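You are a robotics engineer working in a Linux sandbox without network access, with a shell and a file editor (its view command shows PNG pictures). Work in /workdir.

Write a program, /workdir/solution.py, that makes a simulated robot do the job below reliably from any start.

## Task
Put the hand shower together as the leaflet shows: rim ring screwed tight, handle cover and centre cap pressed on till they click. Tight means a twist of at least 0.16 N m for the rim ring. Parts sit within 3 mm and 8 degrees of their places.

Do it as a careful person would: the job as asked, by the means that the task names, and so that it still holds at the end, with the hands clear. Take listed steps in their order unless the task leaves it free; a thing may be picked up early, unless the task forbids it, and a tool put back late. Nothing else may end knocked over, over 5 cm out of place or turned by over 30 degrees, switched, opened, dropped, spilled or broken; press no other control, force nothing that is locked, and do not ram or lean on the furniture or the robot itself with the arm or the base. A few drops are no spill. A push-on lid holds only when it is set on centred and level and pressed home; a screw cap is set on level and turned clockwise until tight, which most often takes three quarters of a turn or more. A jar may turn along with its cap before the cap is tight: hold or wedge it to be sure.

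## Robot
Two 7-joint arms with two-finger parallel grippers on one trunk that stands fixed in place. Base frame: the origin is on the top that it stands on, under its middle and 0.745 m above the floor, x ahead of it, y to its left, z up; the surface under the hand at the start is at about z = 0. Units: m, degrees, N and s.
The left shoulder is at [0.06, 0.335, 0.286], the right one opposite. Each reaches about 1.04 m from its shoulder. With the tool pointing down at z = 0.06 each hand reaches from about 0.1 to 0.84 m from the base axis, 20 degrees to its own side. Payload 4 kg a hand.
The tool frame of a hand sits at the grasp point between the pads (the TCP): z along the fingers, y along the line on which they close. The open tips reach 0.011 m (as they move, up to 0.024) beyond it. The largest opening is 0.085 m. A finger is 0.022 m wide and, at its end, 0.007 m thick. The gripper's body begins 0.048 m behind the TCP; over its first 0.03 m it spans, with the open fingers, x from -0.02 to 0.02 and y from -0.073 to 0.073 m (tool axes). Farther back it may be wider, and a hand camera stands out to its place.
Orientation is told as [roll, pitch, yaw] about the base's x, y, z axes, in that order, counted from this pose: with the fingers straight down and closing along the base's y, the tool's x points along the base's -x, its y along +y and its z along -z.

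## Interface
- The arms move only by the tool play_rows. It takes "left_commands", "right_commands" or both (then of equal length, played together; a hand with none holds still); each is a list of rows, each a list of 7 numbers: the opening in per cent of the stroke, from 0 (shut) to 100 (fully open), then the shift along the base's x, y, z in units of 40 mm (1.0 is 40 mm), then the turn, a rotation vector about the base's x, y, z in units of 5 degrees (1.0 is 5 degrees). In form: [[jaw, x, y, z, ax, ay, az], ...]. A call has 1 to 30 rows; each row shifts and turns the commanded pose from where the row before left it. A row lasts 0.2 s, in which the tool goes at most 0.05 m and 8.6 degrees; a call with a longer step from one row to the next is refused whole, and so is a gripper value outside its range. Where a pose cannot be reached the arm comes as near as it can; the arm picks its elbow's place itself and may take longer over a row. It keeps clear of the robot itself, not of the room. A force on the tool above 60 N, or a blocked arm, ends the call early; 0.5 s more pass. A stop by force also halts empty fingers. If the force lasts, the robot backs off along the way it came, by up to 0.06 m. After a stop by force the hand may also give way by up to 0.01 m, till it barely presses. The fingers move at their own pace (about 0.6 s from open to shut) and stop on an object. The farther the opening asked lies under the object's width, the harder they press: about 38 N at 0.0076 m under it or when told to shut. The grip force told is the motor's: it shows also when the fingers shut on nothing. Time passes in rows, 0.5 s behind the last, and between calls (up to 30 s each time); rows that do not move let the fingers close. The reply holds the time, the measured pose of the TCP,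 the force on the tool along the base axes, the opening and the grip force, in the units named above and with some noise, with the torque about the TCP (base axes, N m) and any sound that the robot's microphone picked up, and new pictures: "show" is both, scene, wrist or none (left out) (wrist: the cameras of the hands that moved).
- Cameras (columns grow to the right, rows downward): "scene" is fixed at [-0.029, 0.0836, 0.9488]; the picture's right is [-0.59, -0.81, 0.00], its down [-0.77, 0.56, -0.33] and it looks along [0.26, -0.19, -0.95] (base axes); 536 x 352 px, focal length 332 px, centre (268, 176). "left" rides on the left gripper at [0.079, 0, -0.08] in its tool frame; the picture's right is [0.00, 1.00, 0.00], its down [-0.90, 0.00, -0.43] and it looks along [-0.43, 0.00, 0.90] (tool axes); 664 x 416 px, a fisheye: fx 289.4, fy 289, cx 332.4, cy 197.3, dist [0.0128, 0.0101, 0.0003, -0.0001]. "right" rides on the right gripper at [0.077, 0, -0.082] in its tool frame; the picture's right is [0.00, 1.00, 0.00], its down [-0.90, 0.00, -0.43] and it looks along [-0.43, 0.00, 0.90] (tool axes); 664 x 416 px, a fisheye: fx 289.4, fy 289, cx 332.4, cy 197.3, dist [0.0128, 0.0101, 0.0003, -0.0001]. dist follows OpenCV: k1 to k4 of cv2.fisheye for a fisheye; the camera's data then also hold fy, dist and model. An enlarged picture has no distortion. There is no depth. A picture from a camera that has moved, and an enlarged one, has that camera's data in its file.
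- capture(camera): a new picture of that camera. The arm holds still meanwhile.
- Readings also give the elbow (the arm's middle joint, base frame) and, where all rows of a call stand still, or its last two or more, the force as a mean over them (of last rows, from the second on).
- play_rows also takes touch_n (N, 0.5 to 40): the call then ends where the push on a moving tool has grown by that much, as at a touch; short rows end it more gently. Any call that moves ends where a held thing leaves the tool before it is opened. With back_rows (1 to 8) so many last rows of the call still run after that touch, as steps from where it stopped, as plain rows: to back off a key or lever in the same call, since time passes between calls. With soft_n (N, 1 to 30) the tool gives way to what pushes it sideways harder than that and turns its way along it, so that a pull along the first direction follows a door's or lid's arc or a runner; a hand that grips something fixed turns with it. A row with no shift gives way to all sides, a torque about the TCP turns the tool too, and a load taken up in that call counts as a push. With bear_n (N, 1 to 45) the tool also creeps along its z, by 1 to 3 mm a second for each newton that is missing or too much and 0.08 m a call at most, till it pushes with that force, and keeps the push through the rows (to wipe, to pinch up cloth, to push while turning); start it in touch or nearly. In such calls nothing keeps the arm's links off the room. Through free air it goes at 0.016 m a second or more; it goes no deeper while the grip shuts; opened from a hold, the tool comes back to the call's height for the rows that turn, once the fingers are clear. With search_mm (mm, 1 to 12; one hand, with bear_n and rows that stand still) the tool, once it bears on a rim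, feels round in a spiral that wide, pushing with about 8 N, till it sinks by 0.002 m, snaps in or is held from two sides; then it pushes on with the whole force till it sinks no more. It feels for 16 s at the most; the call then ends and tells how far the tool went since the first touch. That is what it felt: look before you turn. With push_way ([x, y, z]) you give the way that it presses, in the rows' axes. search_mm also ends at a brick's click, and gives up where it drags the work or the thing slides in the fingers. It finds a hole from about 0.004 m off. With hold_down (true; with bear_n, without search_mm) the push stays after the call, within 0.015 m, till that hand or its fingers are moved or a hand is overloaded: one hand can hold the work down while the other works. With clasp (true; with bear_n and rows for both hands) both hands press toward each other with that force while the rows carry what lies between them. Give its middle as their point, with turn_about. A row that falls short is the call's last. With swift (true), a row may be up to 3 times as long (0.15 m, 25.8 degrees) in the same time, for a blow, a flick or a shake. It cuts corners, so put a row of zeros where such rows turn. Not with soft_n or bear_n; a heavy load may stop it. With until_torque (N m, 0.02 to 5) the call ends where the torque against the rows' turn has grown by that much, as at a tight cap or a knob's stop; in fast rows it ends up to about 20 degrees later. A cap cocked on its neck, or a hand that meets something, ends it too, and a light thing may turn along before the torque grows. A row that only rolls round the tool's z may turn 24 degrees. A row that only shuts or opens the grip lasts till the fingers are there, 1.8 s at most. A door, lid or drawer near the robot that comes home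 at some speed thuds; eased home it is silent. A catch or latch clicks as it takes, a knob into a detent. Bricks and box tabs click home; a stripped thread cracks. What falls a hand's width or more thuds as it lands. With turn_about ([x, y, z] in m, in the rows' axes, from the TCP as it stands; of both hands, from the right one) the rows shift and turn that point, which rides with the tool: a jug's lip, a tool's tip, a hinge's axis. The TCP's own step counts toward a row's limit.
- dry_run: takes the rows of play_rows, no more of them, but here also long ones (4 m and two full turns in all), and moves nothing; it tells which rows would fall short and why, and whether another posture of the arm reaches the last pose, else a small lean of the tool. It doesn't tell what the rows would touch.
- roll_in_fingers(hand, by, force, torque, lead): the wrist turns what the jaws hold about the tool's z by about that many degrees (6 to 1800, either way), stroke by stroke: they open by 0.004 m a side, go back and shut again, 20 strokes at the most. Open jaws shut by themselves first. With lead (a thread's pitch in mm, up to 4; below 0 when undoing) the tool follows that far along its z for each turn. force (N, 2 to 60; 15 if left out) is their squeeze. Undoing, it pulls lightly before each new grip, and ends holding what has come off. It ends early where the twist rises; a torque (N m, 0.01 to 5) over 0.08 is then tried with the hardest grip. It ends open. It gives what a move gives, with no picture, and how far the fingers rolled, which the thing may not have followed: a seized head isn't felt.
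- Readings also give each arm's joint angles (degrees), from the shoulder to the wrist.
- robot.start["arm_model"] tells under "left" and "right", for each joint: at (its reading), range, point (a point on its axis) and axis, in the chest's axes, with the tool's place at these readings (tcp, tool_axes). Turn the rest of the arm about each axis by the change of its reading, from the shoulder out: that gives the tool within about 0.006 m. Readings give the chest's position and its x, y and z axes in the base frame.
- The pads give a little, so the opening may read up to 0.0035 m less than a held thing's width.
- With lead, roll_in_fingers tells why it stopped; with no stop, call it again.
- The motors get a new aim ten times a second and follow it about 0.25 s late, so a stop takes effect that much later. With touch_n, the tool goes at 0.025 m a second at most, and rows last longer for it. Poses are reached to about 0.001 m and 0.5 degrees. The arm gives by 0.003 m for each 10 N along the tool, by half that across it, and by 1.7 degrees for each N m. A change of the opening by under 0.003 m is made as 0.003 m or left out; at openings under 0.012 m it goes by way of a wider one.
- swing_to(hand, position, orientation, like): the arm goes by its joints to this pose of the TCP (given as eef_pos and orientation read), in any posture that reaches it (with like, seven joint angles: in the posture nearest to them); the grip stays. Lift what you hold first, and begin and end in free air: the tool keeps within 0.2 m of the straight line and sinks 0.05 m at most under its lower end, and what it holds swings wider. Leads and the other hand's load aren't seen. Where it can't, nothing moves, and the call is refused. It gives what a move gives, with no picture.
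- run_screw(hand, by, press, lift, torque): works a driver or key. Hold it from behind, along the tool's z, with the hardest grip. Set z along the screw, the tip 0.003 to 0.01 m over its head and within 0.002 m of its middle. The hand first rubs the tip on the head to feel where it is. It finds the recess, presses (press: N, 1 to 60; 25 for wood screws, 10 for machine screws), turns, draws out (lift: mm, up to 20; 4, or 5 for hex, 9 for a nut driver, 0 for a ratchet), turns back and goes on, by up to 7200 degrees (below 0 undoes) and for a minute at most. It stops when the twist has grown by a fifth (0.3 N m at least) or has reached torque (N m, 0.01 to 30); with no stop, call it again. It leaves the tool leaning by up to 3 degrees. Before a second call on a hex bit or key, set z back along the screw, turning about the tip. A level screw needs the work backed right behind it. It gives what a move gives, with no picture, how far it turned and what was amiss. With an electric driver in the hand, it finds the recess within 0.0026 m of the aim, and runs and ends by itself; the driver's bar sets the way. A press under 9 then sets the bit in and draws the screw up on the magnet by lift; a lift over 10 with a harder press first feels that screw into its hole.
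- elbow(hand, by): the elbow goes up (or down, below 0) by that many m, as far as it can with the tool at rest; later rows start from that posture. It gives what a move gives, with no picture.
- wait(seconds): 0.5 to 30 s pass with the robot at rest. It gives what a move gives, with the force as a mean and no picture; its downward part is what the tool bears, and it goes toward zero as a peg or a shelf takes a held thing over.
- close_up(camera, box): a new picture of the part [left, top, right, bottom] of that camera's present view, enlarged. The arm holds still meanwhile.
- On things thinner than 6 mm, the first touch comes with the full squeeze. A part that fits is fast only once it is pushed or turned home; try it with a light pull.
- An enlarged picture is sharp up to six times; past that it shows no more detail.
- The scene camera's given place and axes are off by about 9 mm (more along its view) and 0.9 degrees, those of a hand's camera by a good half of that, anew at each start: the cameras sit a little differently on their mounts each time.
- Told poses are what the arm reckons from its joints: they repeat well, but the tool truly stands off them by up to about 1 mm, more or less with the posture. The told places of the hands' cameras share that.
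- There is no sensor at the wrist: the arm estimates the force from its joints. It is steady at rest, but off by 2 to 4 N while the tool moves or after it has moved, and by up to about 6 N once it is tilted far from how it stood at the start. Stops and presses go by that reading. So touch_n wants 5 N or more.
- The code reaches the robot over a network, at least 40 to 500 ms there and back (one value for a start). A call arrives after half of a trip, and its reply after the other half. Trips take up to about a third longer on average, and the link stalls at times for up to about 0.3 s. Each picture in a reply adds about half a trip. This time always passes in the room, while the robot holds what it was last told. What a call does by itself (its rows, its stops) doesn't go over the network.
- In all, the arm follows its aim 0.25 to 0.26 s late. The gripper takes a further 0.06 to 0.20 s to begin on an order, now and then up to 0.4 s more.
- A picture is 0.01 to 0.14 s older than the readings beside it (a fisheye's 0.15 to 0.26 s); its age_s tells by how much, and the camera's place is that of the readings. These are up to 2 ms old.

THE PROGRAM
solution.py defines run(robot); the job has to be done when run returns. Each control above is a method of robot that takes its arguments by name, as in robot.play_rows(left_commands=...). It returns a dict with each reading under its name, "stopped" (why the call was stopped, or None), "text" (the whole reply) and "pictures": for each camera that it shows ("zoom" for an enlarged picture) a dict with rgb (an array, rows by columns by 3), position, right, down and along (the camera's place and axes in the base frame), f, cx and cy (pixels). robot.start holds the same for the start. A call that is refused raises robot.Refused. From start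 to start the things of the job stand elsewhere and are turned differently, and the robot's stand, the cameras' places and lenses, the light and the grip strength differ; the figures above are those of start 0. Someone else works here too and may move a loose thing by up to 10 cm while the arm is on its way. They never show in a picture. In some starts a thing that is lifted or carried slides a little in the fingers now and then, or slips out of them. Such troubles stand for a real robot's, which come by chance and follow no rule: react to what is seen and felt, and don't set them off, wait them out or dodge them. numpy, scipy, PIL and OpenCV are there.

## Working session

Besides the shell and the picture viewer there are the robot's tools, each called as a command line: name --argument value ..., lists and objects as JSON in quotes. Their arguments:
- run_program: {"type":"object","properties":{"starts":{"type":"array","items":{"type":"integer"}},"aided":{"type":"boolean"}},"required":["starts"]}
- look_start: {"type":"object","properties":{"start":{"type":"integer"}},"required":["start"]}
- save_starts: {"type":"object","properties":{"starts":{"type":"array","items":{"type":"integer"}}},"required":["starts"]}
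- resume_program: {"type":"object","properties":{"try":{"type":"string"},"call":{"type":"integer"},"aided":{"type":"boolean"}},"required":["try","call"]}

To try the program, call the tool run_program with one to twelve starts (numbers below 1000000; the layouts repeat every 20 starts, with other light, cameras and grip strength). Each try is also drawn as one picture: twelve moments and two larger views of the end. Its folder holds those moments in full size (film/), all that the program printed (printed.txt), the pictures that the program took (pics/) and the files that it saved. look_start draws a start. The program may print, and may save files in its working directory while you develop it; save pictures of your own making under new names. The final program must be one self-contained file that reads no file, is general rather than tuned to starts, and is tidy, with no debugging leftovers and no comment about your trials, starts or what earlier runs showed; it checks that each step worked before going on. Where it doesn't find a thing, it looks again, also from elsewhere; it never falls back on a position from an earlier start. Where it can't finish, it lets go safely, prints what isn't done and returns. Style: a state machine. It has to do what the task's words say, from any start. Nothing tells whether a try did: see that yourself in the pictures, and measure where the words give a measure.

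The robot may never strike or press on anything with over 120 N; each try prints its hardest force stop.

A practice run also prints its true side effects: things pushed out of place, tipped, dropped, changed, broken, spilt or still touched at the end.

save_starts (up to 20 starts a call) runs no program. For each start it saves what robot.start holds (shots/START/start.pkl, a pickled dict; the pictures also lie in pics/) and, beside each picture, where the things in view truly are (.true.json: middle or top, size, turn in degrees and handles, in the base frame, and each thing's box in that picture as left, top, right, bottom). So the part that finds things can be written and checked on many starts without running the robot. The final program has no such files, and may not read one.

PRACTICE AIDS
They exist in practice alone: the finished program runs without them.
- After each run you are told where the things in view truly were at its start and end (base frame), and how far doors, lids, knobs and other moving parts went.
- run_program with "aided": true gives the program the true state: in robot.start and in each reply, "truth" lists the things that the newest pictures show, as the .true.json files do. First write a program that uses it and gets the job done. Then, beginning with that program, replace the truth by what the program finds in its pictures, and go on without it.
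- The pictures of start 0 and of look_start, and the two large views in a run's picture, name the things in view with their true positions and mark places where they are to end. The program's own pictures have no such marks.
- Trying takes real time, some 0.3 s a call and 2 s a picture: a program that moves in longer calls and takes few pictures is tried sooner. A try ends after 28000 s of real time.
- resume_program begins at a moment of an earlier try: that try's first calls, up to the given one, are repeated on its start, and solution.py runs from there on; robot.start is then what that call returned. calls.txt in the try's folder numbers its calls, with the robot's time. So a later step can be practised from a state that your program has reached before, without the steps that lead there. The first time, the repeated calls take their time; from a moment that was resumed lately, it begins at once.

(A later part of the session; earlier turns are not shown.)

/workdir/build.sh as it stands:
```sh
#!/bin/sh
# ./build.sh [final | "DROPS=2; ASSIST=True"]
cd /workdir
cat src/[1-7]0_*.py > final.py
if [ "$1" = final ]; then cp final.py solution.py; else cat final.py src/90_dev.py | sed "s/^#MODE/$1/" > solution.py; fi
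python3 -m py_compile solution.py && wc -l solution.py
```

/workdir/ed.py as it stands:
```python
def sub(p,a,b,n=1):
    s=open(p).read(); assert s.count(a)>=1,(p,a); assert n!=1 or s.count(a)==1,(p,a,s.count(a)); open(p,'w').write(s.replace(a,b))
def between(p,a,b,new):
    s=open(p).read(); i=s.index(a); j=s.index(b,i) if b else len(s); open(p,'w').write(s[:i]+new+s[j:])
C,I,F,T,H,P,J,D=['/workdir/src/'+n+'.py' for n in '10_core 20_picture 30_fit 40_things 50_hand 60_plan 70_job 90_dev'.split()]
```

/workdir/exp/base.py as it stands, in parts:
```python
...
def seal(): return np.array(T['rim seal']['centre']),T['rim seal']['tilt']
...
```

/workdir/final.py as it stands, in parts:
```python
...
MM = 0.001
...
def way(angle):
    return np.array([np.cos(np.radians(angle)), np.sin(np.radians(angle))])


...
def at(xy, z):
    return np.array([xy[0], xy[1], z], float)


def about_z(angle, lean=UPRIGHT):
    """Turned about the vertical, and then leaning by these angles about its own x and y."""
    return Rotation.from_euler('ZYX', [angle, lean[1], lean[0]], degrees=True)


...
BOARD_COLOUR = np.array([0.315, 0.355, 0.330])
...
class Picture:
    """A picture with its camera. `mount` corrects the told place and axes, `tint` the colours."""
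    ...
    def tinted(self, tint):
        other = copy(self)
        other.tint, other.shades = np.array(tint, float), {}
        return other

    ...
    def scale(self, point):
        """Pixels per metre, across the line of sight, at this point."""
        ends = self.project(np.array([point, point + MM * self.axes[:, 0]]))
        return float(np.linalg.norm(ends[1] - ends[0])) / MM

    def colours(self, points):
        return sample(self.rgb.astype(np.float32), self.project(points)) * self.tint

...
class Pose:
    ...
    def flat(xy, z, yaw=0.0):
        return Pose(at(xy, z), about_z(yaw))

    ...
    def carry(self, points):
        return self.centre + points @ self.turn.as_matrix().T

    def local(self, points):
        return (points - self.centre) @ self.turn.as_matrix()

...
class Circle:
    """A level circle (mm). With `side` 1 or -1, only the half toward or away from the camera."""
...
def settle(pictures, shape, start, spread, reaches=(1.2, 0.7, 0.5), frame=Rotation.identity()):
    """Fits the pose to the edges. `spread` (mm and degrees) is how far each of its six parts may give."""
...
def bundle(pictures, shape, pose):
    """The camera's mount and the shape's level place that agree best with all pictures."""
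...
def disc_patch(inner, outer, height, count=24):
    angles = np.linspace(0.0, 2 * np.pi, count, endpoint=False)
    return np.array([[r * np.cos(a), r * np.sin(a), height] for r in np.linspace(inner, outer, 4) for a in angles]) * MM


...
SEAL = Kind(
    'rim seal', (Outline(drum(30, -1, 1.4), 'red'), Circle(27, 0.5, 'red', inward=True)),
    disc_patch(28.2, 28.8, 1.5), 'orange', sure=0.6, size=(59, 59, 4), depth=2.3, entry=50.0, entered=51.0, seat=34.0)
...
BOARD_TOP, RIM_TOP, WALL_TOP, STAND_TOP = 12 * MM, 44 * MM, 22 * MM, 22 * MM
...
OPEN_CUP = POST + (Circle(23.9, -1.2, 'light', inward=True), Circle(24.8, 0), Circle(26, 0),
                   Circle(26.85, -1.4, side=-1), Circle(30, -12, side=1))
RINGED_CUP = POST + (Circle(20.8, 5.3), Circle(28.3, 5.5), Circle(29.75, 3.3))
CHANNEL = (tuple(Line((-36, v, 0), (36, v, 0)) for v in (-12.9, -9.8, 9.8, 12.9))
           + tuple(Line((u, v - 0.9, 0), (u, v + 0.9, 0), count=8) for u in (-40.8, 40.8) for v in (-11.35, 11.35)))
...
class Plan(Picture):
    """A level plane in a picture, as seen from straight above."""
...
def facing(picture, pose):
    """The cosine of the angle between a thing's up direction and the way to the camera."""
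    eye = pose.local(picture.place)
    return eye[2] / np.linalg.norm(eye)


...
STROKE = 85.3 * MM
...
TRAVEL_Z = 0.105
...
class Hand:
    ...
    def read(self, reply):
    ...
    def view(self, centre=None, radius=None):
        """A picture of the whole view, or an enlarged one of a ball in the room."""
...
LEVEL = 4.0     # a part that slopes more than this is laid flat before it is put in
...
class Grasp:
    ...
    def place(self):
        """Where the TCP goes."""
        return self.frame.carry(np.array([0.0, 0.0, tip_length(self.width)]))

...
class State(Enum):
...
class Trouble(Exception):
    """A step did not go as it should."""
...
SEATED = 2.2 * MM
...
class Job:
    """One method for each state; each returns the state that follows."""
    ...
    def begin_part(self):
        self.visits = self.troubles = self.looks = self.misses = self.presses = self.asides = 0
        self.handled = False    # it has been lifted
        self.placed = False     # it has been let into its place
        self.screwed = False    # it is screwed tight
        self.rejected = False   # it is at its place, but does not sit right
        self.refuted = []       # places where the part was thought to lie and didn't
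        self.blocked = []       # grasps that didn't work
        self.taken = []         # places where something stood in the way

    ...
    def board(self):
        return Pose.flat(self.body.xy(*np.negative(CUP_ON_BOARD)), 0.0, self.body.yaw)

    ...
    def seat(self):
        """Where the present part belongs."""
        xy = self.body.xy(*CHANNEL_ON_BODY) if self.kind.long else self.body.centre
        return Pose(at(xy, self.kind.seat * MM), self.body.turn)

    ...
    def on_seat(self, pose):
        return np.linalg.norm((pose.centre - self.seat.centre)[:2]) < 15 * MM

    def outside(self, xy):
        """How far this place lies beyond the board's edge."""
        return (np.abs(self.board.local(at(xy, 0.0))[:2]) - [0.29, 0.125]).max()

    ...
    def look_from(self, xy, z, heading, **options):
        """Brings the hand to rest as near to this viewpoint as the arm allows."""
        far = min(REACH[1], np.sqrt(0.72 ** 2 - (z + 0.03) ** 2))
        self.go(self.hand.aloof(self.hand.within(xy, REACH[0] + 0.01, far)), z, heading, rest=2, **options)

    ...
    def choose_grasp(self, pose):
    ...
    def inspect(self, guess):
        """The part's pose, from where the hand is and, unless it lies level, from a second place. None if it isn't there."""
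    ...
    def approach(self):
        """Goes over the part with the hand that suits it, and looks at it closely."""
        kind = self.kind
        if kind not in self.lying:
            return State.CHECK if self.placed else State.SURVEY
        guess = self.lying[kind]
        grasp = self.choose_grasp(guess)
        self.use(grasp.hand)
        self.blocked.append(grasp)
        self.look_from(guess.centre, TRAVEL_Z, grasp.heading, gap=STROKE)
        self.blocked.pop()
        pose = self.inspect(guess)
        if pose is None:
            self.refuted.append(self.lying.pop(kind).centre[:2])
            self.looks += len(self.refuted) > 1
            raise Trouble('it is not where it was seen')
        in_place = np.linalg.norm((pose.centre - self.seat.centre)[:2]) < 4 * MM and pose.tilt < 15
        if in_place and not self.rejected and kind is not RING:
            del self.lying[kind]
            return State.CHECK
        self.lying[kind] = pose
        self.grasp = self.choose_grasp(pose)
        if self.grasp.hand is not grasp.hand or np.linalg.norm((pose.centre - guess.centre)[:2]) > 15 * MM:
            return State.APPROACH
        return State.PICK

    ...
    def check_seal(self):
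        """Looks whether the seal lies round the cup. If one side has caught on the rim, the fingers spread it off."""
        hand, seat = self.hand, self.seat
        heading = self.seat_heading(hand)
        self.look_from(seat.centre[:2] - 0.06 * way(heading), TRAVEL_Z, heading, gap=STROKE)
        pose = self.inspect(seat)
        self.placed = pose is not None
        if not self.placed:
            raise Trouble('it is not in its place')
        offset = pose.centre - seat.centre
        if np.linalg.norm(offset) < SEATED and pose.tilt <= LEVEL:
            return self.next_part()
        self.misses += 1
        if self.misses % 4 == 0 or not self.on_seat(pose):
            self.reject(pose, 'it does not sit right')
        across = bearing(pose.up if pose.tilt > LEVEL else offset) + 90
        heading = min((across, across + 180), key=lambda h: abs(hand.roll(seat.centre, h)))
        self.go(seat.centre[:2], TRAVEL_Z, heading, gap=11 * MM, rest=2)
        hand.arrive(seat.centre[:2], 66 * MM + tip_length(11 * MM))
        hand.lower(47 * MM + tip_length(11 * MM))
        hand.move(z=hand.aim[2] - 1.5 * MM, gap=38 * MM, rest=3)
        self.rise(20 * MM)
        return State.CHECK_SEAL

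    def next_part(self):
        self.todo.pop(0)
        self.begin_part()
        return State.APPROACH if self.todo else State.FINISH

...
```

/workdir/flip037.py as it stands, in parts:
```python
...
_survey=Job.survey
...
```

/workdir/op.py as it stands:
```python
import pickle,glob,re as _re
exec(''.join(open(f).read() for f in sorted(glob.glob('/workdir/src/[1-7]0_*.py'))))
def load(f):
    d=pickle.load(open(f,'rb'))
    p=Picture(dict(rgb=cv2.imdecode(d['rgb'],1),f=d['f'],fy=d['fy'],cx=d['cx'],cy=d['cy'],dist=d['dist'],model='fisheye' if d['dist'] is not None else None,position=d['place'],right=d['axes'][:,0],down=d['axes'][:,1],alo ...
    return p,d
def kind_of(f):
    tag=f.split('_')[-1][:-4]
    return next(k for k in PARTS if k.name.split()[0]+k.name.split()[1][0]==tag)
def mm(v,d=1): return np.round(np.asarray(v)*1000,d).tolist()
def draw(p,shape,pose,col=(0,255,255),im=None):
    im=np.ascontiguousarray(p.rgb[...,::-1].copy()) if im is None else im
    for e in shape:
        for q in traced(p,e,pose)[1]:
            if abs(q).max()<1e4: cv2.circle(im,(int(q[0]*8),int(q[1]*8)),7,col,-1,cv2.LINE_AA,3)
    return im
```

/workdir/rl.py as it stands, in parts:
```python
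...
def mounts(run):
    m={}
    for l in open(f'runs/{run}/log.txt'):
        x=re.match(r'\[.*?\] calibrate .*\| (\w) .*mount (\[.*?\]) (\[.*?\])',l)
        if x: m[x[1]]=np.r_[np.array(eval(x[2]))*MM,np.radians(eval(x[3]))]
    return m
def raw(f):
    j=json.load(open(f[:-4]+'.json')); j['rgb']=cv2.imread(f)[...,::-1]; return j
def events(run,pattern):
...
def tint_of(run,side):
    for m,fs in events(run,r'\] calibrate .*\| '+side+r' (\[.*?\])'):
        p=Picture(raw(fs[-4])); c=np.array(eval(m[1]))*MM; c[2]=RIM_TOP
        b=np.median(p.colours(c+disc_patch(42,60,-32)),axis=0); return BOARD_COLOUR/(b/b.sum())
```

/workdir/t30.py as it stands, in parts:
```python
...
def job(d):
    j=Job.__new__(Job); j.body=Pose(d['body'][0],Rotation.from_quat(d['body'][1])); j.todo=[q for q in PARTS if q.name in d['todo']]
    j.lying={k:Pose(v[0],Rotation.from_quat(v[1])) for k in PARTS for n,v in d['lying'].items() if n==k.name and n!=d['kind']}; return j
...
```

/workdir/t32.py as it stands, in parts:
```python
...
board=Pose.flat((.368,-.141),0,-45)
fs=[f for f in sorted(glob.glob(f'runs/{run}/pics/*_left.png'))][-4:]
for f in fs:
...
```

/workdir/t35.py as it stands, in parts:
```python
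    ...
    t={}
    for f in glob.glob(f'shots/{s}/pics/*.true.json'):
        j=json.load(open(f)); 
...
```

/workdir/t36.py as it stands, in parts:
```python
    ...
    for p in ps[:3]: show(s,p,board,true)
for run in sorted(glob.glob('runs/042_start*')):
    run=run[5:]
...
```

```bash
cd /workdir; for k in "centre cap" "handle cover"; do for f in runs/036_*/log.txt runs/042_*/log.txt; do grep -E "feel_top $k|(press|check|insert) $k" $f | sed -E 's/.*feel_top [a-z ]+ -> ([-0-9.]+).*/\1/; s/.*\] (press|check|insert) .* -> ([A-Z_]+|!!).*/\1/' | tr '\n' ' '; echo -n "| "; done; echo; done; grep -B3 "feel_top centre cap -> -2.6" runs/0{36,42}_*/log.txt | cut -c1-330 | head -12
```

```text
insert -1.2 check | insert -0.2 press -1.4 check | insert -0.2 press -1.6 check | insert -0.3 press -1.6 check | insert 0.1 press -1.4 check | insert -1.1 press -2.3 check -2.5 check -2.6 check -2.3 check -2.4 check -2.6 check -2.4 check -2.5 check -2.4 check -2.6 check -2.2 check -2.5 check -2.3 check | insert -0.3 press -1.4 check | insert -1.5 check | insert -0.3 press -1.4 check | insert -1.4 check | insert -0.3 press -1.5 check | insert 0.0 press -1.4 check | insert 0.4 press -0.5 check | insert 0.9 press -0.5 check | insert 0.7 press -0.5 check | insert -0.4 check | insert 0.6 press -0.4 check | insert 0.6 press -0.5 check | insert 0.6 press -0.7 check | insert 0.7 press -0.5 check | insert -0.7 check | insert 0.4 press -0.7 check | insert 0.9 press -0.3 check | | 
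insert 0.6 press -0.6 check | insert 0.3 press -1.4 check -1.1 press -0.8 check -0.2 press 0.5 check 1.8 press 2.4 check insert 0.1 press -0.9 check | insert 0.3 press -1.0 check | insert 0.2 press -1.1 check | insert 0.2 press -0.9 check | insert -0.9 press -1.7 check | insert 1.0 press -0.3 check | insert 0.1 press -1.1 check | insert 0.4 press -0.7 check | insert 0.5 press -0.8 check | insert insert 0.3 press -0.9 check | insert 0.7 press -0.8 check | insert 1.0 press -0.1 check | insert 1.4 press 0.0 check | insert 1.3 press 0.1 check | insert 1.5 press 0.3 check | insert 1.5 press 0.2 check | insert 1.2 press 0.1 check | insert 0.9 press 0.0 check | insert 1.4 press 0.2 check | insert 1.0 press 0.1 check | insert 0.8 press -0.3 check | insert 1.4 press 0.2 check | insert 0.6 press -0.5 check | 
runs/036_start69/log.txt-[368 690s]       fit approach_centrec o065 c=[332.1, -130.6, 52.9] tilt=0.7 yaw=-0.1 sup=0.81
runs/036_start69/log.txt-[368 690s] approach centre cap -> CHECK | r [268.9, -91.3, 114.0] hd 10 gap 85.1 grasp right hd 330 tips 15.0 cost 0.8 TRUE [331.0, -131.0, 53.0] tilt 0 yaw 52.0
runs/036_start69/log.txt-[375 702s]       lower from [332.4, -130.3, 93.8] to 79.7: touch=False at [332.0, -130.8, 81.1] tips 56.4
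runs/036_start69/log.txt:[375 702s] feel_top centre cap -> -2.6 | r [332.0, -130.8, 81.1] hd 9 gap 0.0  TRUE [331.0, -131.0, 53.0] tilt 0 yaw 52.0
--
runs/036_start69/log.txt-[423 764s]       fit approach_centrec o084 c=[331.5, -130.5, 52.4] tilt=0.8 yaw=0.1 sup=0.98
runs/036_start69/log.txt-[423 764s] approach centre cap -> CHECK | r [285.9, -186.7, 115.1] hd 10 gap 84.7 grasp right hd 330 tips 15.0 cost 0.8 TRUE [331.0, -131.0, 53.0] tilt 0 yaw 52.0
runs/036_start69/log.txt-[430 776s]       lower from [331.9, -130.7, 94.7] to 79.7: touch=False at [332.6, -131.5, 81.1] tips 56.4
runs/036_start69/log.txt:[430 776s] feel_top centre cap -> -2.6 | r [332.6, -131.5, 81.1] hd 10 gap 0.0  TRUE [331.0, -131.0, 53.0] tilt 0 yaw 52.0
--
runs/036_start69/log.txt-[494 860s]       fit approach_centrec o110 c=[331.4, -130.3, 52.9] tilt=2.6 yaw=0.0 sup=0.83
runs/036_start69/log.txt-[494 860s] approach centre cap -> CHECK | r [285.8, -187.2, 114.7] hd 10 gap 84.7 grasp right hd 330 tips 15.0 cost 0.8 TRUE [331.0, -131.0, 53.0] tilt 0 yaw 52.0
```

```bash
cd /workdir; cat > e.py <<'EOF'
from ed import *
sub(T,"""CHANNEL = (""","""SEATED_SEAL = (Circle(29.9, 0.5, 'red'),)     # the cup's rim hides its inner edge
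CHANNEL = (""")
sub(J,"""        self.look_from(seat.centre[:2] - 0.06 * way(heading), TRAVEL_Z, heading, gap=STROKE)
        pose = self.inspect(seat)
        self.placed = pose is not None
        if not self.placed:
            raise Trouble('it is not in its place')
        offset = pose.centre - seat.centre
        if np.linalg.norm(offset) < SEATED and pose.tilt <= LEVEL:
            return self.next_part()
""","""        self.look_from(seat.centre[:2] - hand.eye[0] * way(heading), TRAVEL_Z, heading, gap=STROKE)
        seated = settle([hand.view(seat.centre, 0.045)], SEATED_SEAL, seat, (1, 1, 0, 0, 0, 0))
        if seated.support > 0.75 and np.linalg.norm(seated.pose.centre - seat.centre) < SEATED:
            return self.next_part()
        pose = self.inspect(seat)
        self.placed, self.checked = pose is not None, self.troubles + 1
        if not self.placed:
            raise Trouble('it is not in its place')
        offset = pose.centre - seat.centre
        if np.linalg.norm(offset) < SEATED and pose.tilt <= LEVEL:
            return self.next_part()
""")
sub(J,"""        guess = self.lying[kind]
        grasp = self.choose_grasp(guess)
""","""        guess = self.lying[kind]
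        if kind is SEAL and self.on_seat(guess) and self.troubles > self.checked:
            del self.lying[kind]
            return State.CHECK
        grasp = self.choose_grasp(guess)
""")
sub(J,"""        self.handled = False    # it has been lifted
""","""        self.checked = 0        # the count of troubles when it was last looked at in its place
        self.handled = False    # it has been lifted
""")
EOF
python3 e.py; cat > t39.py <<'EOF'
"seated-seal support on stored check_seal pictures"
from rl import *
def cal(run,fs,cup):
    ps=[Picture(raw(f'runs/{run}/pics/{n}_zoom.png')) for n in fs]
    b=np.median(ps[0].colours(cup.carry(disc_patch(42,60,-32))),axis=0); tint=BOARD_COLOUR/(b/b.sum())
    m,s=bundle([p.tinted(tint) for p in ps],OPEN_CUP,cup); return m,tint,s.pose
def test(tag,p,c):
    out=[]
    for shape in (SEATED_SEAL,(Circle(29.6,.5,'red'),),(Circle(29.3,.5,'red'),),SEAL.shape[:1]):
        s=settle([p],shape,Pose.flat(c,.034),(1,1,0,0,0,0)); out.append(round(s.support,2))
    print(tag,out,mm(s.pose.centre-at(c,.034)),'eye',mm(p.place[:2]-c[:2],0))
run='045_start147'; m,tint,cup=cal(run,['069','071','074','076'],Pose.flat((.329,-.131),RIM_TOP,-45))
for n in '293 308 320 335 341'.split(): test(n,Picture(raw(f'runs/{run}/pics/{n}_zoom.png'),m,tint),cup.centre)
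for run in sorted(glob.glob('runs/042_start*')+glob.glob('runs/036_start*')+['runs/032_start21']):
    run=run[5:]
    try:
        for x,fs in events(run,r'\] check_seal .*\| (\w) .*TRUE (\[.*?\]) tilt (\d+)'):
            log=open(f'runs/{run}/log.txt').read(); c=np.array(eval(re.findall(r'find_seat rim seal.*seat (\[.*?\])',log)[-1]))*MM
            test(run+' tilt '+x[3],Picture(raw(fs[0]),mounts(run)[x[1]],tint_of(run,x[1])),c)
    except Exception as e: print(run,repr(e))
EOF
python3 t39.py
```

```text
293 [0.5, 0.4, 0.37, 0.94] [1.2, 0.0, 0.0] eye [15.0, -3.0]
308 [0.49, 0.39, 0.33, 0.94] [0.9, 0.3, 0.0] eye [1.0, 16.0]
320 [0.48, 0.38, 0.3, 0.95] [0.7, 0.6, 0.0] eye [1.0, 16.0]
335 [0.56, 0.41, 0.32, 0.99] [0.8, 0.4, 0.0] eye [0.0, 15.0]
341 [0.52, 0.42, 0.4, 0.64] [0.8, 0.0, 0.0] eye [-20.0, 74.0]
032_start21 tilt 47 [0.0, 0.02, 0.0, 0.01] [0.7, 0.6, 0.0] eye [9.0, 6.0]
032_start21 tilt 47 [0.0, 0.01, 0.02, 0.01] [0.2, 1.3, 0.0] eye [18.0, -3.0]
032_start21 tilt 47 [0.0, 0.0, 0.0, 0.01] [-0.3, -0.8, 0.0] eye [17.0, -3.0]
032_start21 tilt 47 [0.01, 0.01, 0.01, 0.01] [-0.7, -0.1, 0.0] eye [18.0, -2.0]
036_start45 tilt 0 [0.78, 0.4, 0.34, 1.0] [0.3, -0.1, 0.0] eye [12.0, -5.0]
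036_start60 tilt 0 [0.77, 0.43, 0.4, 0.99] [0.1, -1.3, 0.0] eye [16.0, 12.0]
036_start63 tilt 0 [0.68, 0.38, 0.34, 0.99] [-0.2, -0.3, 0.0] eye [10.0, -17.0]
036_start65 tilt 0 [0.97, 0.41, 0.33, 1.0] [-0.2, 0.3, 0.0] eye [18.0, -3.0]
036_start66 tilt 0 [0.98, 0.4, 0.38, 1.0] [0.4, -0.5, 0.0] eye [2.0, -20.0]
036_start69 tilt 0 [0.87, 0.4, 0.33, 1.0] [-0.6, -1.1, 0.0] eye [19.0, 9.0]
036_start70 tilt 0 [0.8, 0.39, 0.36, 1.0] [-0.3, -0.1, 0.0] eye [9.0, -11.0]
036_start71 tilt 0 [0.68, 0.39, 0.37, 0.99] [-0.3, -0.6, 0.0] eye [10.0, -16.0]
036_start72 tilt 0 [0.63, 0.41, 0.34, 0.99] [-0.2, 0.4, 0.0] eye [-2.0, -18.0]
036_start73 tilt 0 [0.78, 0.39, 0.36, 0.99] [0.3, -0.1, 0.0] eye [-8.0, -16.0]
036_start74 tilt 0 [0.89, 0.41, 0.36, 1.0] [0.4, -0.1, 0.0] eye [5.0, -15.0]
036_start76 tilt 0 [0.46, 0.38, 0.36, 0.99] [-0.3, -0.5, 0.0] eye [-9.0, -6.0]
036_start76 tilt 0 [0.57, 0.38, 0.34, 0.99] [-0.1, -0.4, 0.0] eye [3.0, -7.0]
042_start124 tilt 0 [0.7, 0.39, 0.33, 1.0] [-0.4, 0.0, 0.0] eye [11.0, -3.0]
042_start125 tilt 0 [0.93, 0.41, 0.34, 1.0] [0.2, 0.3, 0.0] eye [14.0, -0.0]
042_start126 tilt 0 [0.77, 0.4, 0.34, 1.0] [0.1, -0.0, 0.0] eye [3.0, -10.0]
042_start127 tilt 0 [0.64, 0.4, 0.34, 1.0] [0.7, 0.5, 0.0] eye [18.0, 3.0]
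042_start128 tilt 0 [0.8, 0.39, 0.37, 1.0] [-0.1, -0.5, 0.0] eye [4.0, -11.0]
042_start129 tilt 0 [0.91, 0.4, 0.34, 1.0] [0.1, -0.6, 0.0] eye [13.0, -4.0]
042_start130 tilt 0 [0.57, 0.34, 0.32, 0.98] [-0.3, 0.0, 0.0] eye [-0.0, -16.0]
042_start131 tilt 0 [0.92, 0.42, 0.31, 1.0] [-0.0, -0.2, 0.0] eye [0.0, 20.0]
042_start132 tilt 0 [0.8, 0.44, 0.37, 0.99] [-0.9, -0.2, 0.0] eye [-8.0, -25.0]
042_start133 tilt 0 [0.89, 0.4, 0.37, 1.0] [-0.3, -0.1, 0.0] eye [-7.0, -18.0]
042_start134 tilt 0 [0.9, 0.39, 0.37, 0.99] [0.7, 0.1, 0.0] eye [11.0, -15.0]
```

```bash
cd /workdir; cat > e.py <<'EOF'
from ed import *
sub(T,"SEATED_SEAL = (Circle(29.9, 0.5, 'red'),)     #","SEATED_SEAL = SEAL.shape[:1]    #")
sub(D,"MOVE=''\n","MOVE=''; SKEW=None\n")
open(D,'a').write('''
if SKEW:
    _in4=Job.insert; _SK=list(SKEW)
    def _ins4(s):
        if _SK: s.held=Pose(s.held.centre+at(_SK.pop(0),0)*MM,s.held.turn)
        return _in4(s)
    Job.insert=_ins4
''')
EOF
python3 e.py; ./build.sh 'FIRST=5; LAST=6; SKEW=[(2.2,0)]; KEEP=True'
```

```text
1956 solution.py
```

resume_program --try "045_start147" --call 234 --aided true

```text
start 147: the program ran to its end; ended at 890 s after 219 calls; force stops 0; side effects: none; picture: runs/046_start147/film.png
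truly, at the start (base frame, m): bead cartridge middle [0.471, -0.153, 0.021], turned 137.0 degrees; swirl wheel middle [0.24, 0.102, 0.016], turned 148.0 degrees; spreader plate middle [0.192, -0.118, 0.016], turned 153.0 degrees; nozzle plate middle [0.32, -0.244, 0.018], turned -48.0 degrees; rim seal middle [0.177, -0.014, 0.022], turned -45.0 degrees; handle cover middle [0.436, -0.349, 0.019], turned 88.0 degrees; rim ring middle [0.34, -0.011, 0.019], turned -68.0 degrees; centre cap middle [0.258, -0.186, 0.018], turned 163.0 degrees; hand shower leaflet middle [0.547, 0.022, 0.133], turned -45.0 degrees; shower body middle [0.376, -0.178, 0.033], turned -45.0 degrees; hand shower board middle [0.368, -0.141, 0.015], turned -45.0 degrees
truly, at the end (base frame, m): bead cartridge middle [0.398, -0.199, 0.025], turned 135.0 degrees; spreader plate middle [0.329, -0.132, 0.03], turned 108.0 degrees; nozzle plate middle [0.33, -0.132, 0.04], turned 17.0 degrees; rim seal middle [0.251, 0.061, 0.014], turned -60.0 degrees; handle cover middle [0.397, -0.199, 0.03], turned 135.0 degrees; rim ring middle [0.34, -0.011, 0.019], turned -68.0 degrees; centre cap middle [0.258, -0.186, 0.018], turned 163.0 degrees
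rim seal: the shower body is not where the board has it
rim seal: the shower body is not where the board has it
rim seal: the shower body is not where the board has it
rim seal: the shower body is not where the board has it
rim seal: the shower body is not where the board has it
rim seal: the shower body is not where the board has it
rim seal: the shower body is not where the board has it
rim seal: the shower body is not where the board has it
rim seal: the shower body is not where the board has it
rim seal: the shower body is not where the board has it
rim seal: the shower body is not where the board has it
rim seal: the shower body is not where the board has it
rim seal: the shower body is not where the board has it
rim seal: the shower body is not where the board has it
rim seal: the shower body is not where the board has it
Not done: rim seal
```

```bash
cd /workdir; cat >> src/90_dev.py <<'EOF'
    Job.next_part=lambda s: State.FINISH
EOF
./build.sh 'FIRST=5; SKEW=[(2.2,0)]; KEEP=True'
```

```text
1957 solution.py
```

resume_program --try "045_start147" --call 234 --aided true

```text
start 147: the program ran to its end; ended at 525 s after 47 calls; force stops 0; side effects: none; picture: runs/047_start147/film.png
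truly, at the start (base frame, m): bead cartridge middle [0.471, -0.153, 0.021], turned 137.0 degrees; swirl wheel middle [0.24, 0.102, 0.016], turned 148.0 degrees; spreader plate middle [0.192, -0.118, 0.016], turned 153.0 degrees; nozzle plate middle [0.32, -0.244, 0.018], turned -48.0 degrees; rim seal middle [0.177, -0.014, 0.022], turned -45.0 degrees; handle cover middle [0.436, -0.349, 0.019], turned 88.0 degrees; rim ring middle [0.34, -0.011, 0.019], turned -68.0 degrees; centre cap middle [0.258, -0.186, 0.018], turned 163.0 degrees; hand shower leaflet middle [0.547, 0.022, 0.133], turned -45.0 degrees; shower body middle [0.376, -0.178, 0.033], turned -45.0 degrees; hand shower board middle [0.368, -0.141, 0.015], turned -45.0 degrees
truly, at the end (base frame, m): swirl wheel middle [0.33, -0.132, 0.022], turned 55.0 degrees; spreader plate middle [0.33, -0.131, 0.03], turned 108.0 degrees; nozzle plate middle [0.33, -0.131, 0.04], turned 18.0 degrees; rim seal middle [0.33, -0.131, 0.034], turned -69.0 degrees; handle cover middle [0.397, -0.199, 0.03], turned 135.0 degrees; rim ring middle [0.34, -0.011, 0.019], turned -68.0 degrees; centre cap middle [0.258, -0.186, 0.018], turned 163.0 degrees
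Not done: rim seal, rim ring, centre cap
```

```bash
cd /workdir; grep -E "SEAL|rim seal|check_seal|lower" runs/047_start147/log.txt | cut -c1-200 | tail -30
```

```text
[15 470s] calibrate rim seal -> None | l [331.2, -131.8, 89.6] hd 25 gap 85.3 mount [-0.1, -1.6, 4.6] [-0.06, 0.26, 0.25] TRUE [251.0, 61.0, 14.0] tilt 0 yaw -60.0
[15 470s] find_board rim seal -> SURVEY | l [331.2, -131.8, 89.6] hd 25 gap 85.3  TRUE [251.0, 61.0, 14.0] tilt 0 yaw -60.0
[17 477s] survey rim seal -> APPROACH | l [346.6, -164.5, 309.8] hd 45 gap 85.3 {'rim se': [253.0, 59.0], 'rim ri': [339.0, -9.0], 'centre': [256.0, -186.0]} TRUE [251.0, 61.0, 14.0] tilt 0 yaw -60.0
[19 482s] approach rim seal -> PICK | l [252.8, 58.9, 104.5] hd -15 gap 85.3 grasp left hd -45 tips 11.7 cost 0.3 TRUE [251.0, 61.0, 14.0] tilt 0 yaw -60.0
[26 494s]       lower from [232.4, 41.1, 56.7] to 33.5: touch=True at [232.3, 41.3, 36.3] tips 11.5
[29 499s] pick rim seal -> ALIGN | l [232.4, 41.1, 105.4] hd -45 gap 4.5 held [-0.4, 27.1, -22.3] tilt 0.0 yaw 0.0 TRUE [252.0, 61.0, 83.0] tilt 1 yaw -62.0
[31 501s] find_seat rim seal -> None | l [280.2, -83.0, 104.9] hd -45 gap 4.5 seat [329.1, -131.8, 34.0] TRUE [299.0, -63.0, 83.0] tilt 1 yaw -70.0
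[32 501s] measure_held rim seal -> True | l [280.2, -83.0, 104.9] hd -45 gap 4.5 held [0.0, 27.1, -22.5] tilt 0.1 yaw 0.0 TRUE [299.0, -63.0, 83.0] tilt 1 yaw -70.0
[35 508s]       lower from [308.2, -149.6, 74.9] to 53.5: touch=True at [308.1, -150.5, 70.2] tips 45.4 part z 47.7
[37 511s] insert rim seal -> CHECK | l [308.3, -149.4, 104.7] hd -45 gap 14.7  TRUE [330.0, -131.0, 34.0] tilt 0 yaw -69.0
[37 511s] check rim seal -> CHECK_SEAL | l [308.3, -149.4, 104.7] hd -45 gap 14.7  TRUE [330.0, -131.0, 34.0] tilt 0 yaw -69.0
[39 513s]       fit check_seal_rims o008 c=[329.2, -131.7, 34.0] tilt=0.0 yaw=-45.0 sup=1.00
[39 513s] check_seal rim seal -> FINISH | l [274.9, -77.8, 104.4] hd -45 gap 85.3  TRUE [330.0, -131.0, 34.0] tilt 0 yaw -69.0
[43 524s] finish rim seal -> None | l [265.5, 580.3, 360.1] hd 50 gap 85.3  TRUE [330.0, -131.0, 34.0] tilt 0 yaw -69.0
```

```bash
cd /workdir; ./build.sh 'FIRST=5; SKEW=[(4.5,0)]; KEEP=True'
```

```text
1957 solution.py
```

resume_program --try "045_start147" --call 234 --aided true

```text
start 147: the program ran to its end; ended at 553 s after 59 calls; force stops 0; side effects: none; picture: runs/048_start147/film.png
truly, at the start (base frame, m): bead cartridge middle [0.471, -0.153, 0.021], turned 137.0 degrees; swirl wheel middle [0.24, 0.102, 0.016], turned 148.0 degrees; spreader plate middle [0.192, -0.118, 0.016], turned 153.0 degrees; nozzle plate middle [0.32, -0.244, 0.018], turned -48.0 degrees; rim seal middle [0.177, -0.014, 0.022], turned -45.0 degrees; handle cover middle [0.436, -0.349, 0.019], turned 88.0 degrees; rim ring middle [0.34, -0.011, 0.019], turned -68.0 degrees; centre cap middle [0.258, -0.186, 0.018], turned 163.0 degrees; hand shower leaflet middle [0.547, 0.022, 0.133], turned -45.0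 degrees; shower body middle [0.376, -0.178, 0.033], turned -45.0 degrees; hand shower board middle [0.368, -0.141, 0.015], turned -45.0 degrees
truly, at the end (base frame, m): swirl wheel middle [0.33, -0.132, 0.022], turned 55.0 degrees; spreader plate middle [0.329, -0.131, 0.03], turned 110.0 degrees; nozzle plate middle [0.33, -0.131, 0.04], turned 19.0 degrees; rim seal middle [0.329, -0.131, 0.034], turned -55.0 degrees; handle cover middle [0.398, -0.199, 0.03], turned 136.0 degrees; rim ring middle [0.34, -0.011, 0.019], turned -68.0 degrees; centre cap middle [0.258, -0.186, 0.018], turned 163.0 degrees
Not done: rim seal, rim ring, centre cap
```

```bash
cd /workdir; grep -E "SEAL|rim seal|check_seal|lower" runs/048_start147/log.txt | cut -c1-200 | sed -n '9,50p'
```

```text
[35 508s]       lower from [306.3, -147.8, 75.4] to 53.6: touch=True at [306.4, -147.7, 70.1] tips 45.3 part z 47.5
[37 511s] insert rim seal -> CHECK | l [306.0, -147.5, 105.5] hd -45 gap 14.7  TRUE [326.0, -128.0, 41.0] tilt 22 yaw -59.0
[37 511s] check rim seal -> CHECK_SEAL | l [306.0, -147.5, 105.5] hd -45 gap 14.7  TRUE [326.0, -128.0, 41.0] tilt 22 yaw -59.0
[42 515s]   INSPECT d008 rim seal ok views 2 got [325.7, -128.2, 41.0] 22 true [326.0, -128.0, 41.0] 22 body [-5.0, 0.0]
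[46 535s]       lower from [329.3, -131.6, 90.9] to 71.9: touch=False at [329.3, -131.6, 71.2] tips 46.3
[49 540s]       fit check_seal_rims o011 c=[325.7, -128.2, 41.0] tilt=22.0 yaw=-47.9 sup=0.86
[49 540s]       fit check_seal_rims o011 c=[326.7, -128.7, 38.9] tilt=28.3 yaw=-44.9 sup=0.24
[49 540s]       fit check_seal_rims o011 c=[325.6, -128.3, 40.7] tilt=21.9 yaw=-53.4 sup=0.81
[49 540s] check_seal rim seal -> CHECK_SEAL | l [329.5, -132.3, 104.4] hd -133 gap 20.0  TRUE [329.0, -131.0, 34.0] tilt 0 yaw -55.0
[51 542s]       fit check_seal_rims o012 c=[329.7, -131.7, 34.0] tilt=0.0 yaw=-45.0 sup=1.00
[51 542s] check_seal rim seal -> FINISH | l [348.0, -57.9, 104.6] hd -105 gap 85.3  TRUE [329.0, -131.0, 34.0] tilt 0 yaw -55.0
[55 553s] finish rim seal -> None | l [266.2, 579.6, 359.1] hd 50 gap 85.3  TRUE [329.0, -131.0, 34.0] tilt 0 yaw -55.0
```

```bash
cd /workdir; ls runs/045_start136/film | head -20; python3 - <<'EOF'
import cv2,glob,numpy as np
ims=[]
for r in ['042_start%d'%s for s in range(128,136)]+['045_start%d'%s for s in range(136,148)]:
    im=cv2.imread(f'runs/{r}/film.png')[600:1000,0:640]
    c=cv2.resize(im[0:270,300:640],(306,243),interpolation=cv2.INTER_AREA); cv2.putText(c,r[-3:],(3,15),0,.5,(0,0,255),1); ims.append(c)
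cv2.imwrite('v/c.png',np.vstack([np.hstack(ims[i:i+5]) for i in range(0,20,5)]))
EOF
```

```text
00_0s.png
01_37s.png
02_79s.png
03_105s.png
04_133s.png
05_172s.png
06_245s.png
07_303s.png
08_379s.png
09_475s.png
10_659s.png
11_739s.png
```

View /workdir/v/c.png

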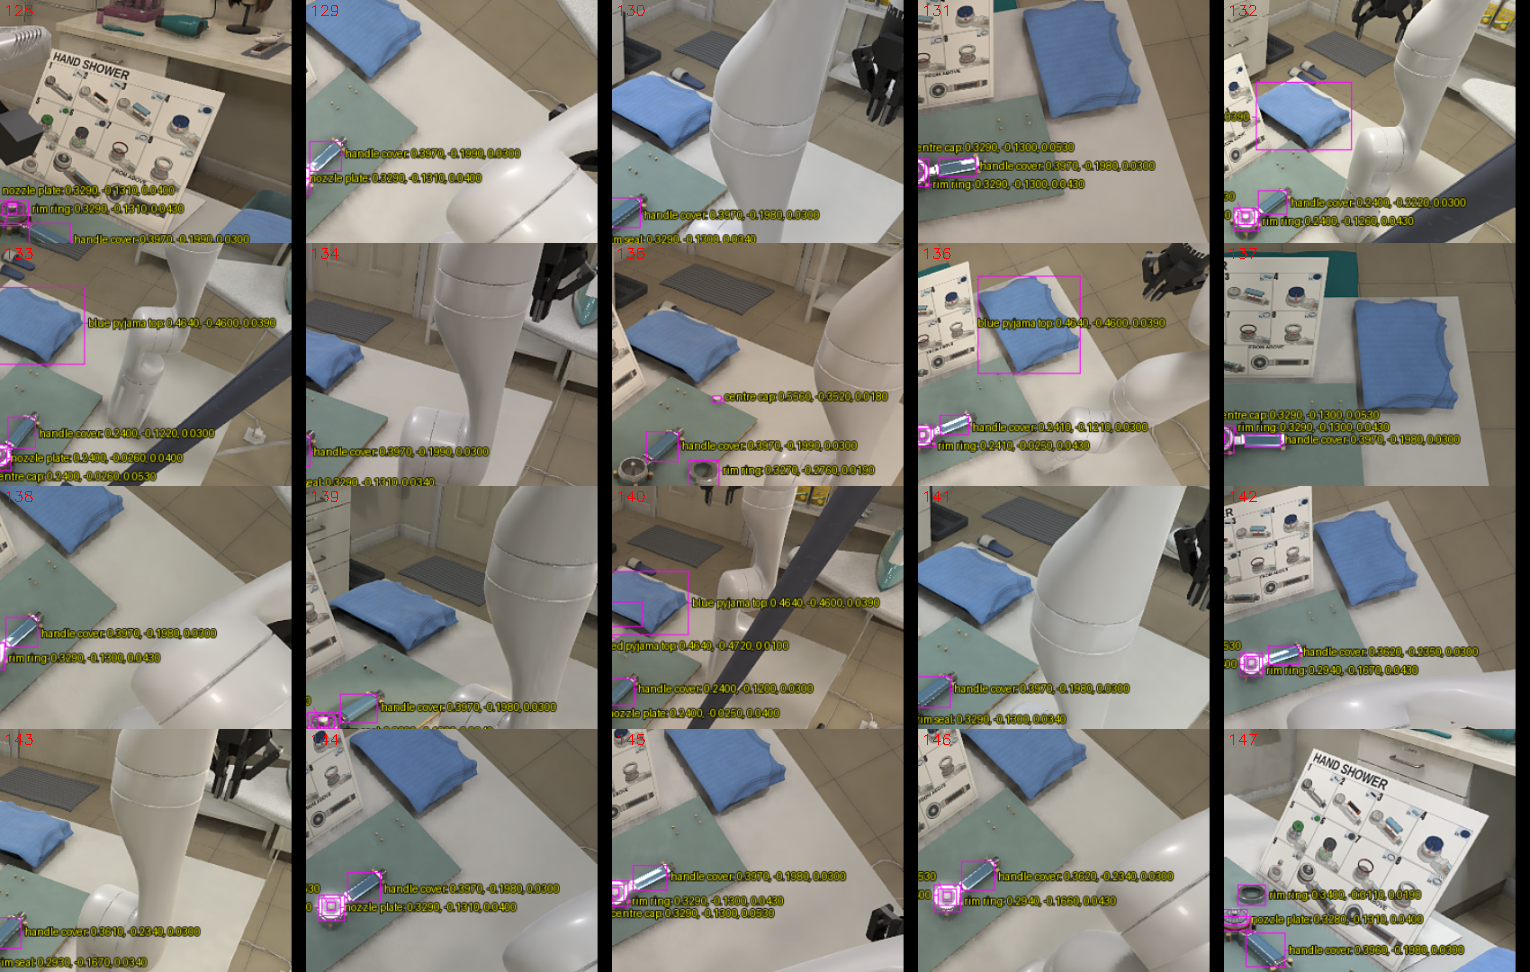

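```bash
cd /workdir; cat > t40.py <<'EOF'
from rl import *
ims=[]
for s in range(100,120):
    t={x['name']:x for f in glob.glob(f'shots/{s}/pics/*.true.json') for x in (lambda j: j if isinstance(j,list) else j.get('things',[]))(json.load(open(f)))}
    l=t['hand shower leaflet']; c=np.array(l['centre']); yaw=l['yaw']
    fr=Pose(c+at(way(yaw+90)*-.012,0),about_z(yaw,(65.,0.))); best=None
    runs=[r for r in glob.glob('runs/04[25]_start*') if int(r.split('start')[1])%20==s%20]
    for f in glob.glob(f'shots/{s}/pics/*.png')+[g for r in runs for g in sorted(glob.glob(r+'/pics/*_left.png'))[:2]]:
        p=Picture(raw(f)); pl=Plan(p,fr,(.22,.16),.00145); sc=pl.shown.mean()**2*p.scale(c)*max(facing(p,fr),0)*(np.mean(pl.rgb.sum(2)>330))**3
        if best is None or sc>best[0]: best=sc,pl
    im=np.ascontiguousarray(np.clip(best[1].rgb[...,::-1],0,255).astype(np.uint8)); cv2.putText(im,str(s),(3,15),0,.5,(0,0,255),1); ims.append(im)
cv2.imwrite('v/c.png',np.vstack([np.hstack(ims[i:i+5]) for i in range(0,20,5)]))
EOF
python3 t40.py
```

```text
(no output)
```

View /workdir/v/c.png

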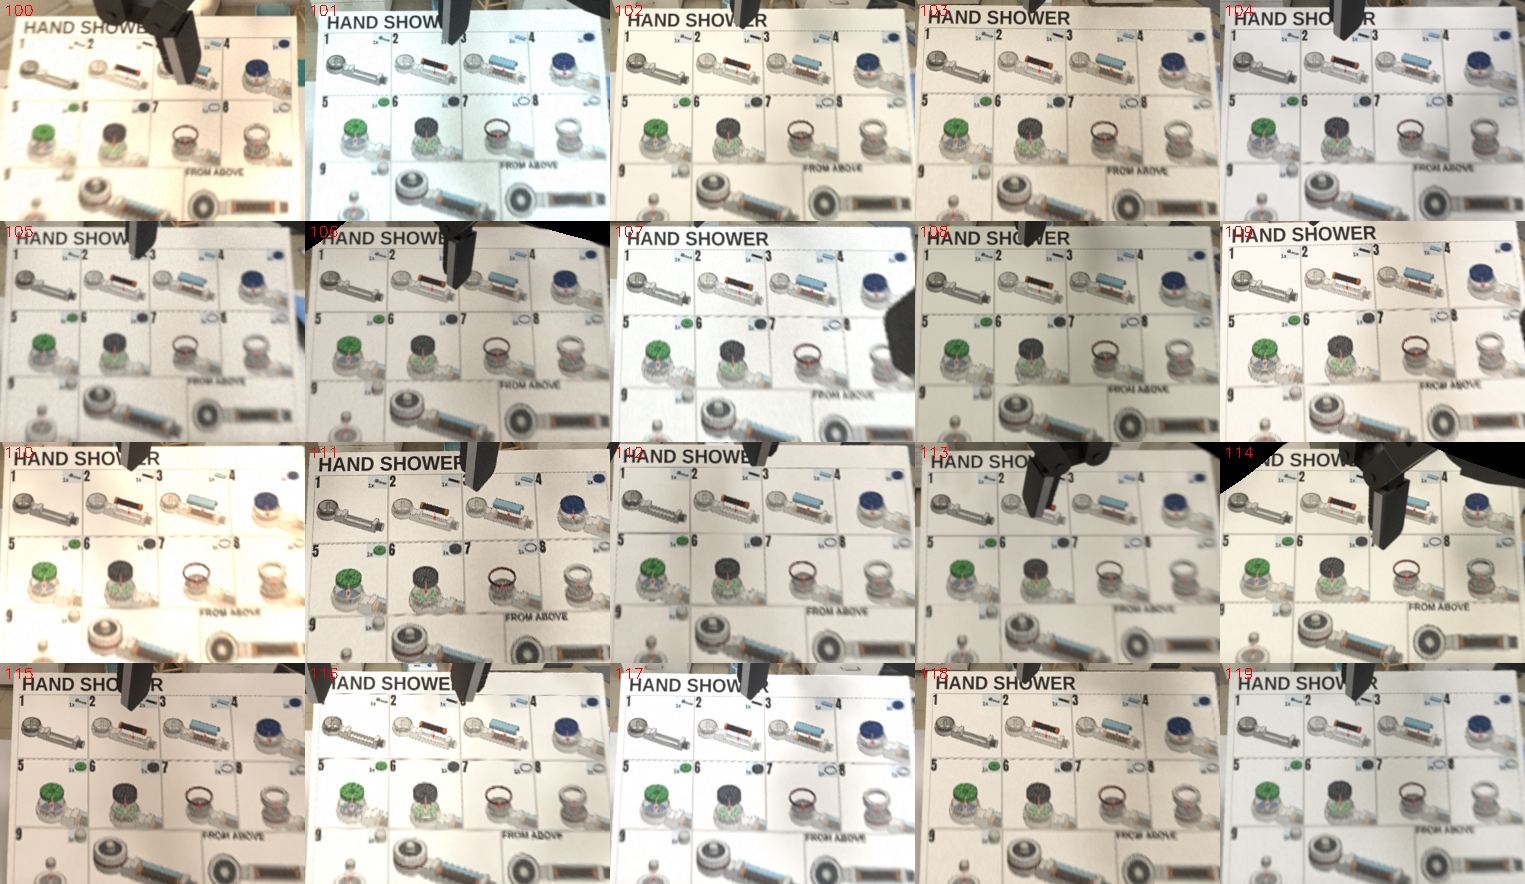

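```bash
cd /workdir; cat > t41.py <<'EOF'
from t30 import *
import collections
R=collections.defaultdict(list)
for f in sorted(glob.glob('runs/*/d*_survey.pkl')):
    d=pickle.load(open(f,'rb')); j=job(d); t=d['truth'][d['kind']]; c=np.array(t['centre'])
    R[d['kind']].append((f[5:8],mm(j.board.local(c),0),t['tilt'],round(j.outside(c)*1000)))
for k,v in R.items():
    print(k,len(v),'off board:',[x for x in v if x[3]>0]); print('    tilts',[x[2] for x in v])
EOF
python3 t41.py | sed 's/\.0//g'; grep -h "slipped" runs/0{39,42,45}_*/printed.txt | sort | uniq -c
```

```text
bead cartridge 17 off board: [('033', [45, -613, -736], 115, 488), ('033', [-57, -167, 9], 46, 42), ('033', [-314, -496, -736], 174, 371), ('033', [-110, 135, 9], 113, 10), ('033', [-136, 134, 8], 17, 9), ('041', [-109, 135, 9], 113, 10), ('041', [-108, 135, 9], 113, 10), ('041', [-108, 135, 9], 113, 10), ('041', [-108, 135, 9], 113, 10), ('041', [-108, 135, 9], 113, 10)]
    tilts [115, 61, 17, 57, 46, 61, 174, 151, 156, 113, 17, 113, 113, 113, 113, 113, 23]
swirl wheel 22 off board: [('042', [2, -134, 12], 23, 9), ('042', [2, -134, 12], 23, 9)]
    tilts [30, 28, 180, 159, 55, 153, 0, 52, 28, 27, 45, 161, 52, 22, 74, 0, 180, 180, 180, 23, 23, 0]
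spreader plate 21 off board: [('033', [-39, 130, 14], 28, 5)]
    tilts [0, 0, 42, 28, 161, 137, 180, 171, 23, 0, 180, 172, 14, 180, 11, 0, 14, 180, 180, 0, 0]
nozzle plate 25 off board: []
    tilts [25, 32, 180, 0, 28, 22, 180, 180, 26, 3, 0, 0, 0, 0, 13, 0, 0, 180, 90, 90, 0, 0, 0, 180, 0]
rim ring 32 off board: []
    tilts [39, 39, 46, 33, 40, 42, 20, 26, 38, 12, 17, 12, 45, 47, 14, 25, 24, 180, 180, 158, 180, 180, 180, 180, 180, 180, 180, 180, 180, 180, 180, 160]
centre cap 33 off board: [('033', [-298, -132, 9], 85, 8), ('033', [81, -322, 9], 90, 197), ('043', [-366, 192, 6], 180, 76)]
    tilts [0, 0, 180, 0, 0, 0, 85, 0, 85, 180, 90, 0, 86, 180, 180, 25, 0, 0, 0, 0, 0, 0, 0, 0, 0, 0, 0, 0, 0, 0, 173, 180, 180]
handle cover 22 off board: [('033', [-292, -73, 19], 163, 2)]
    tilts [180, 0, 22, 180, 38, 163, 0, 180, 180, 180, 180, 35, 180, 168, 12, 10, 10, 11, 180, 180, 180, 0]
rim seal 20 off board: []
    tilts [0, 37, 26, 23, 0, 0, 1, 37, 0, 39, 21, 0, 15, 14, 14, 39, 14, 0, 41, 4]
      1 bead cartridge: it slipped out of the fingers
      2 handle cover: it slipped out of the fingers
      3 nozzle plate: it slipped out of the fingers
      9 rim seal: it slipped out of the fingers
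      3 spreader plate: it slipped out of the fingers
      9 swirl wheel: it slipped out of the fingers
```

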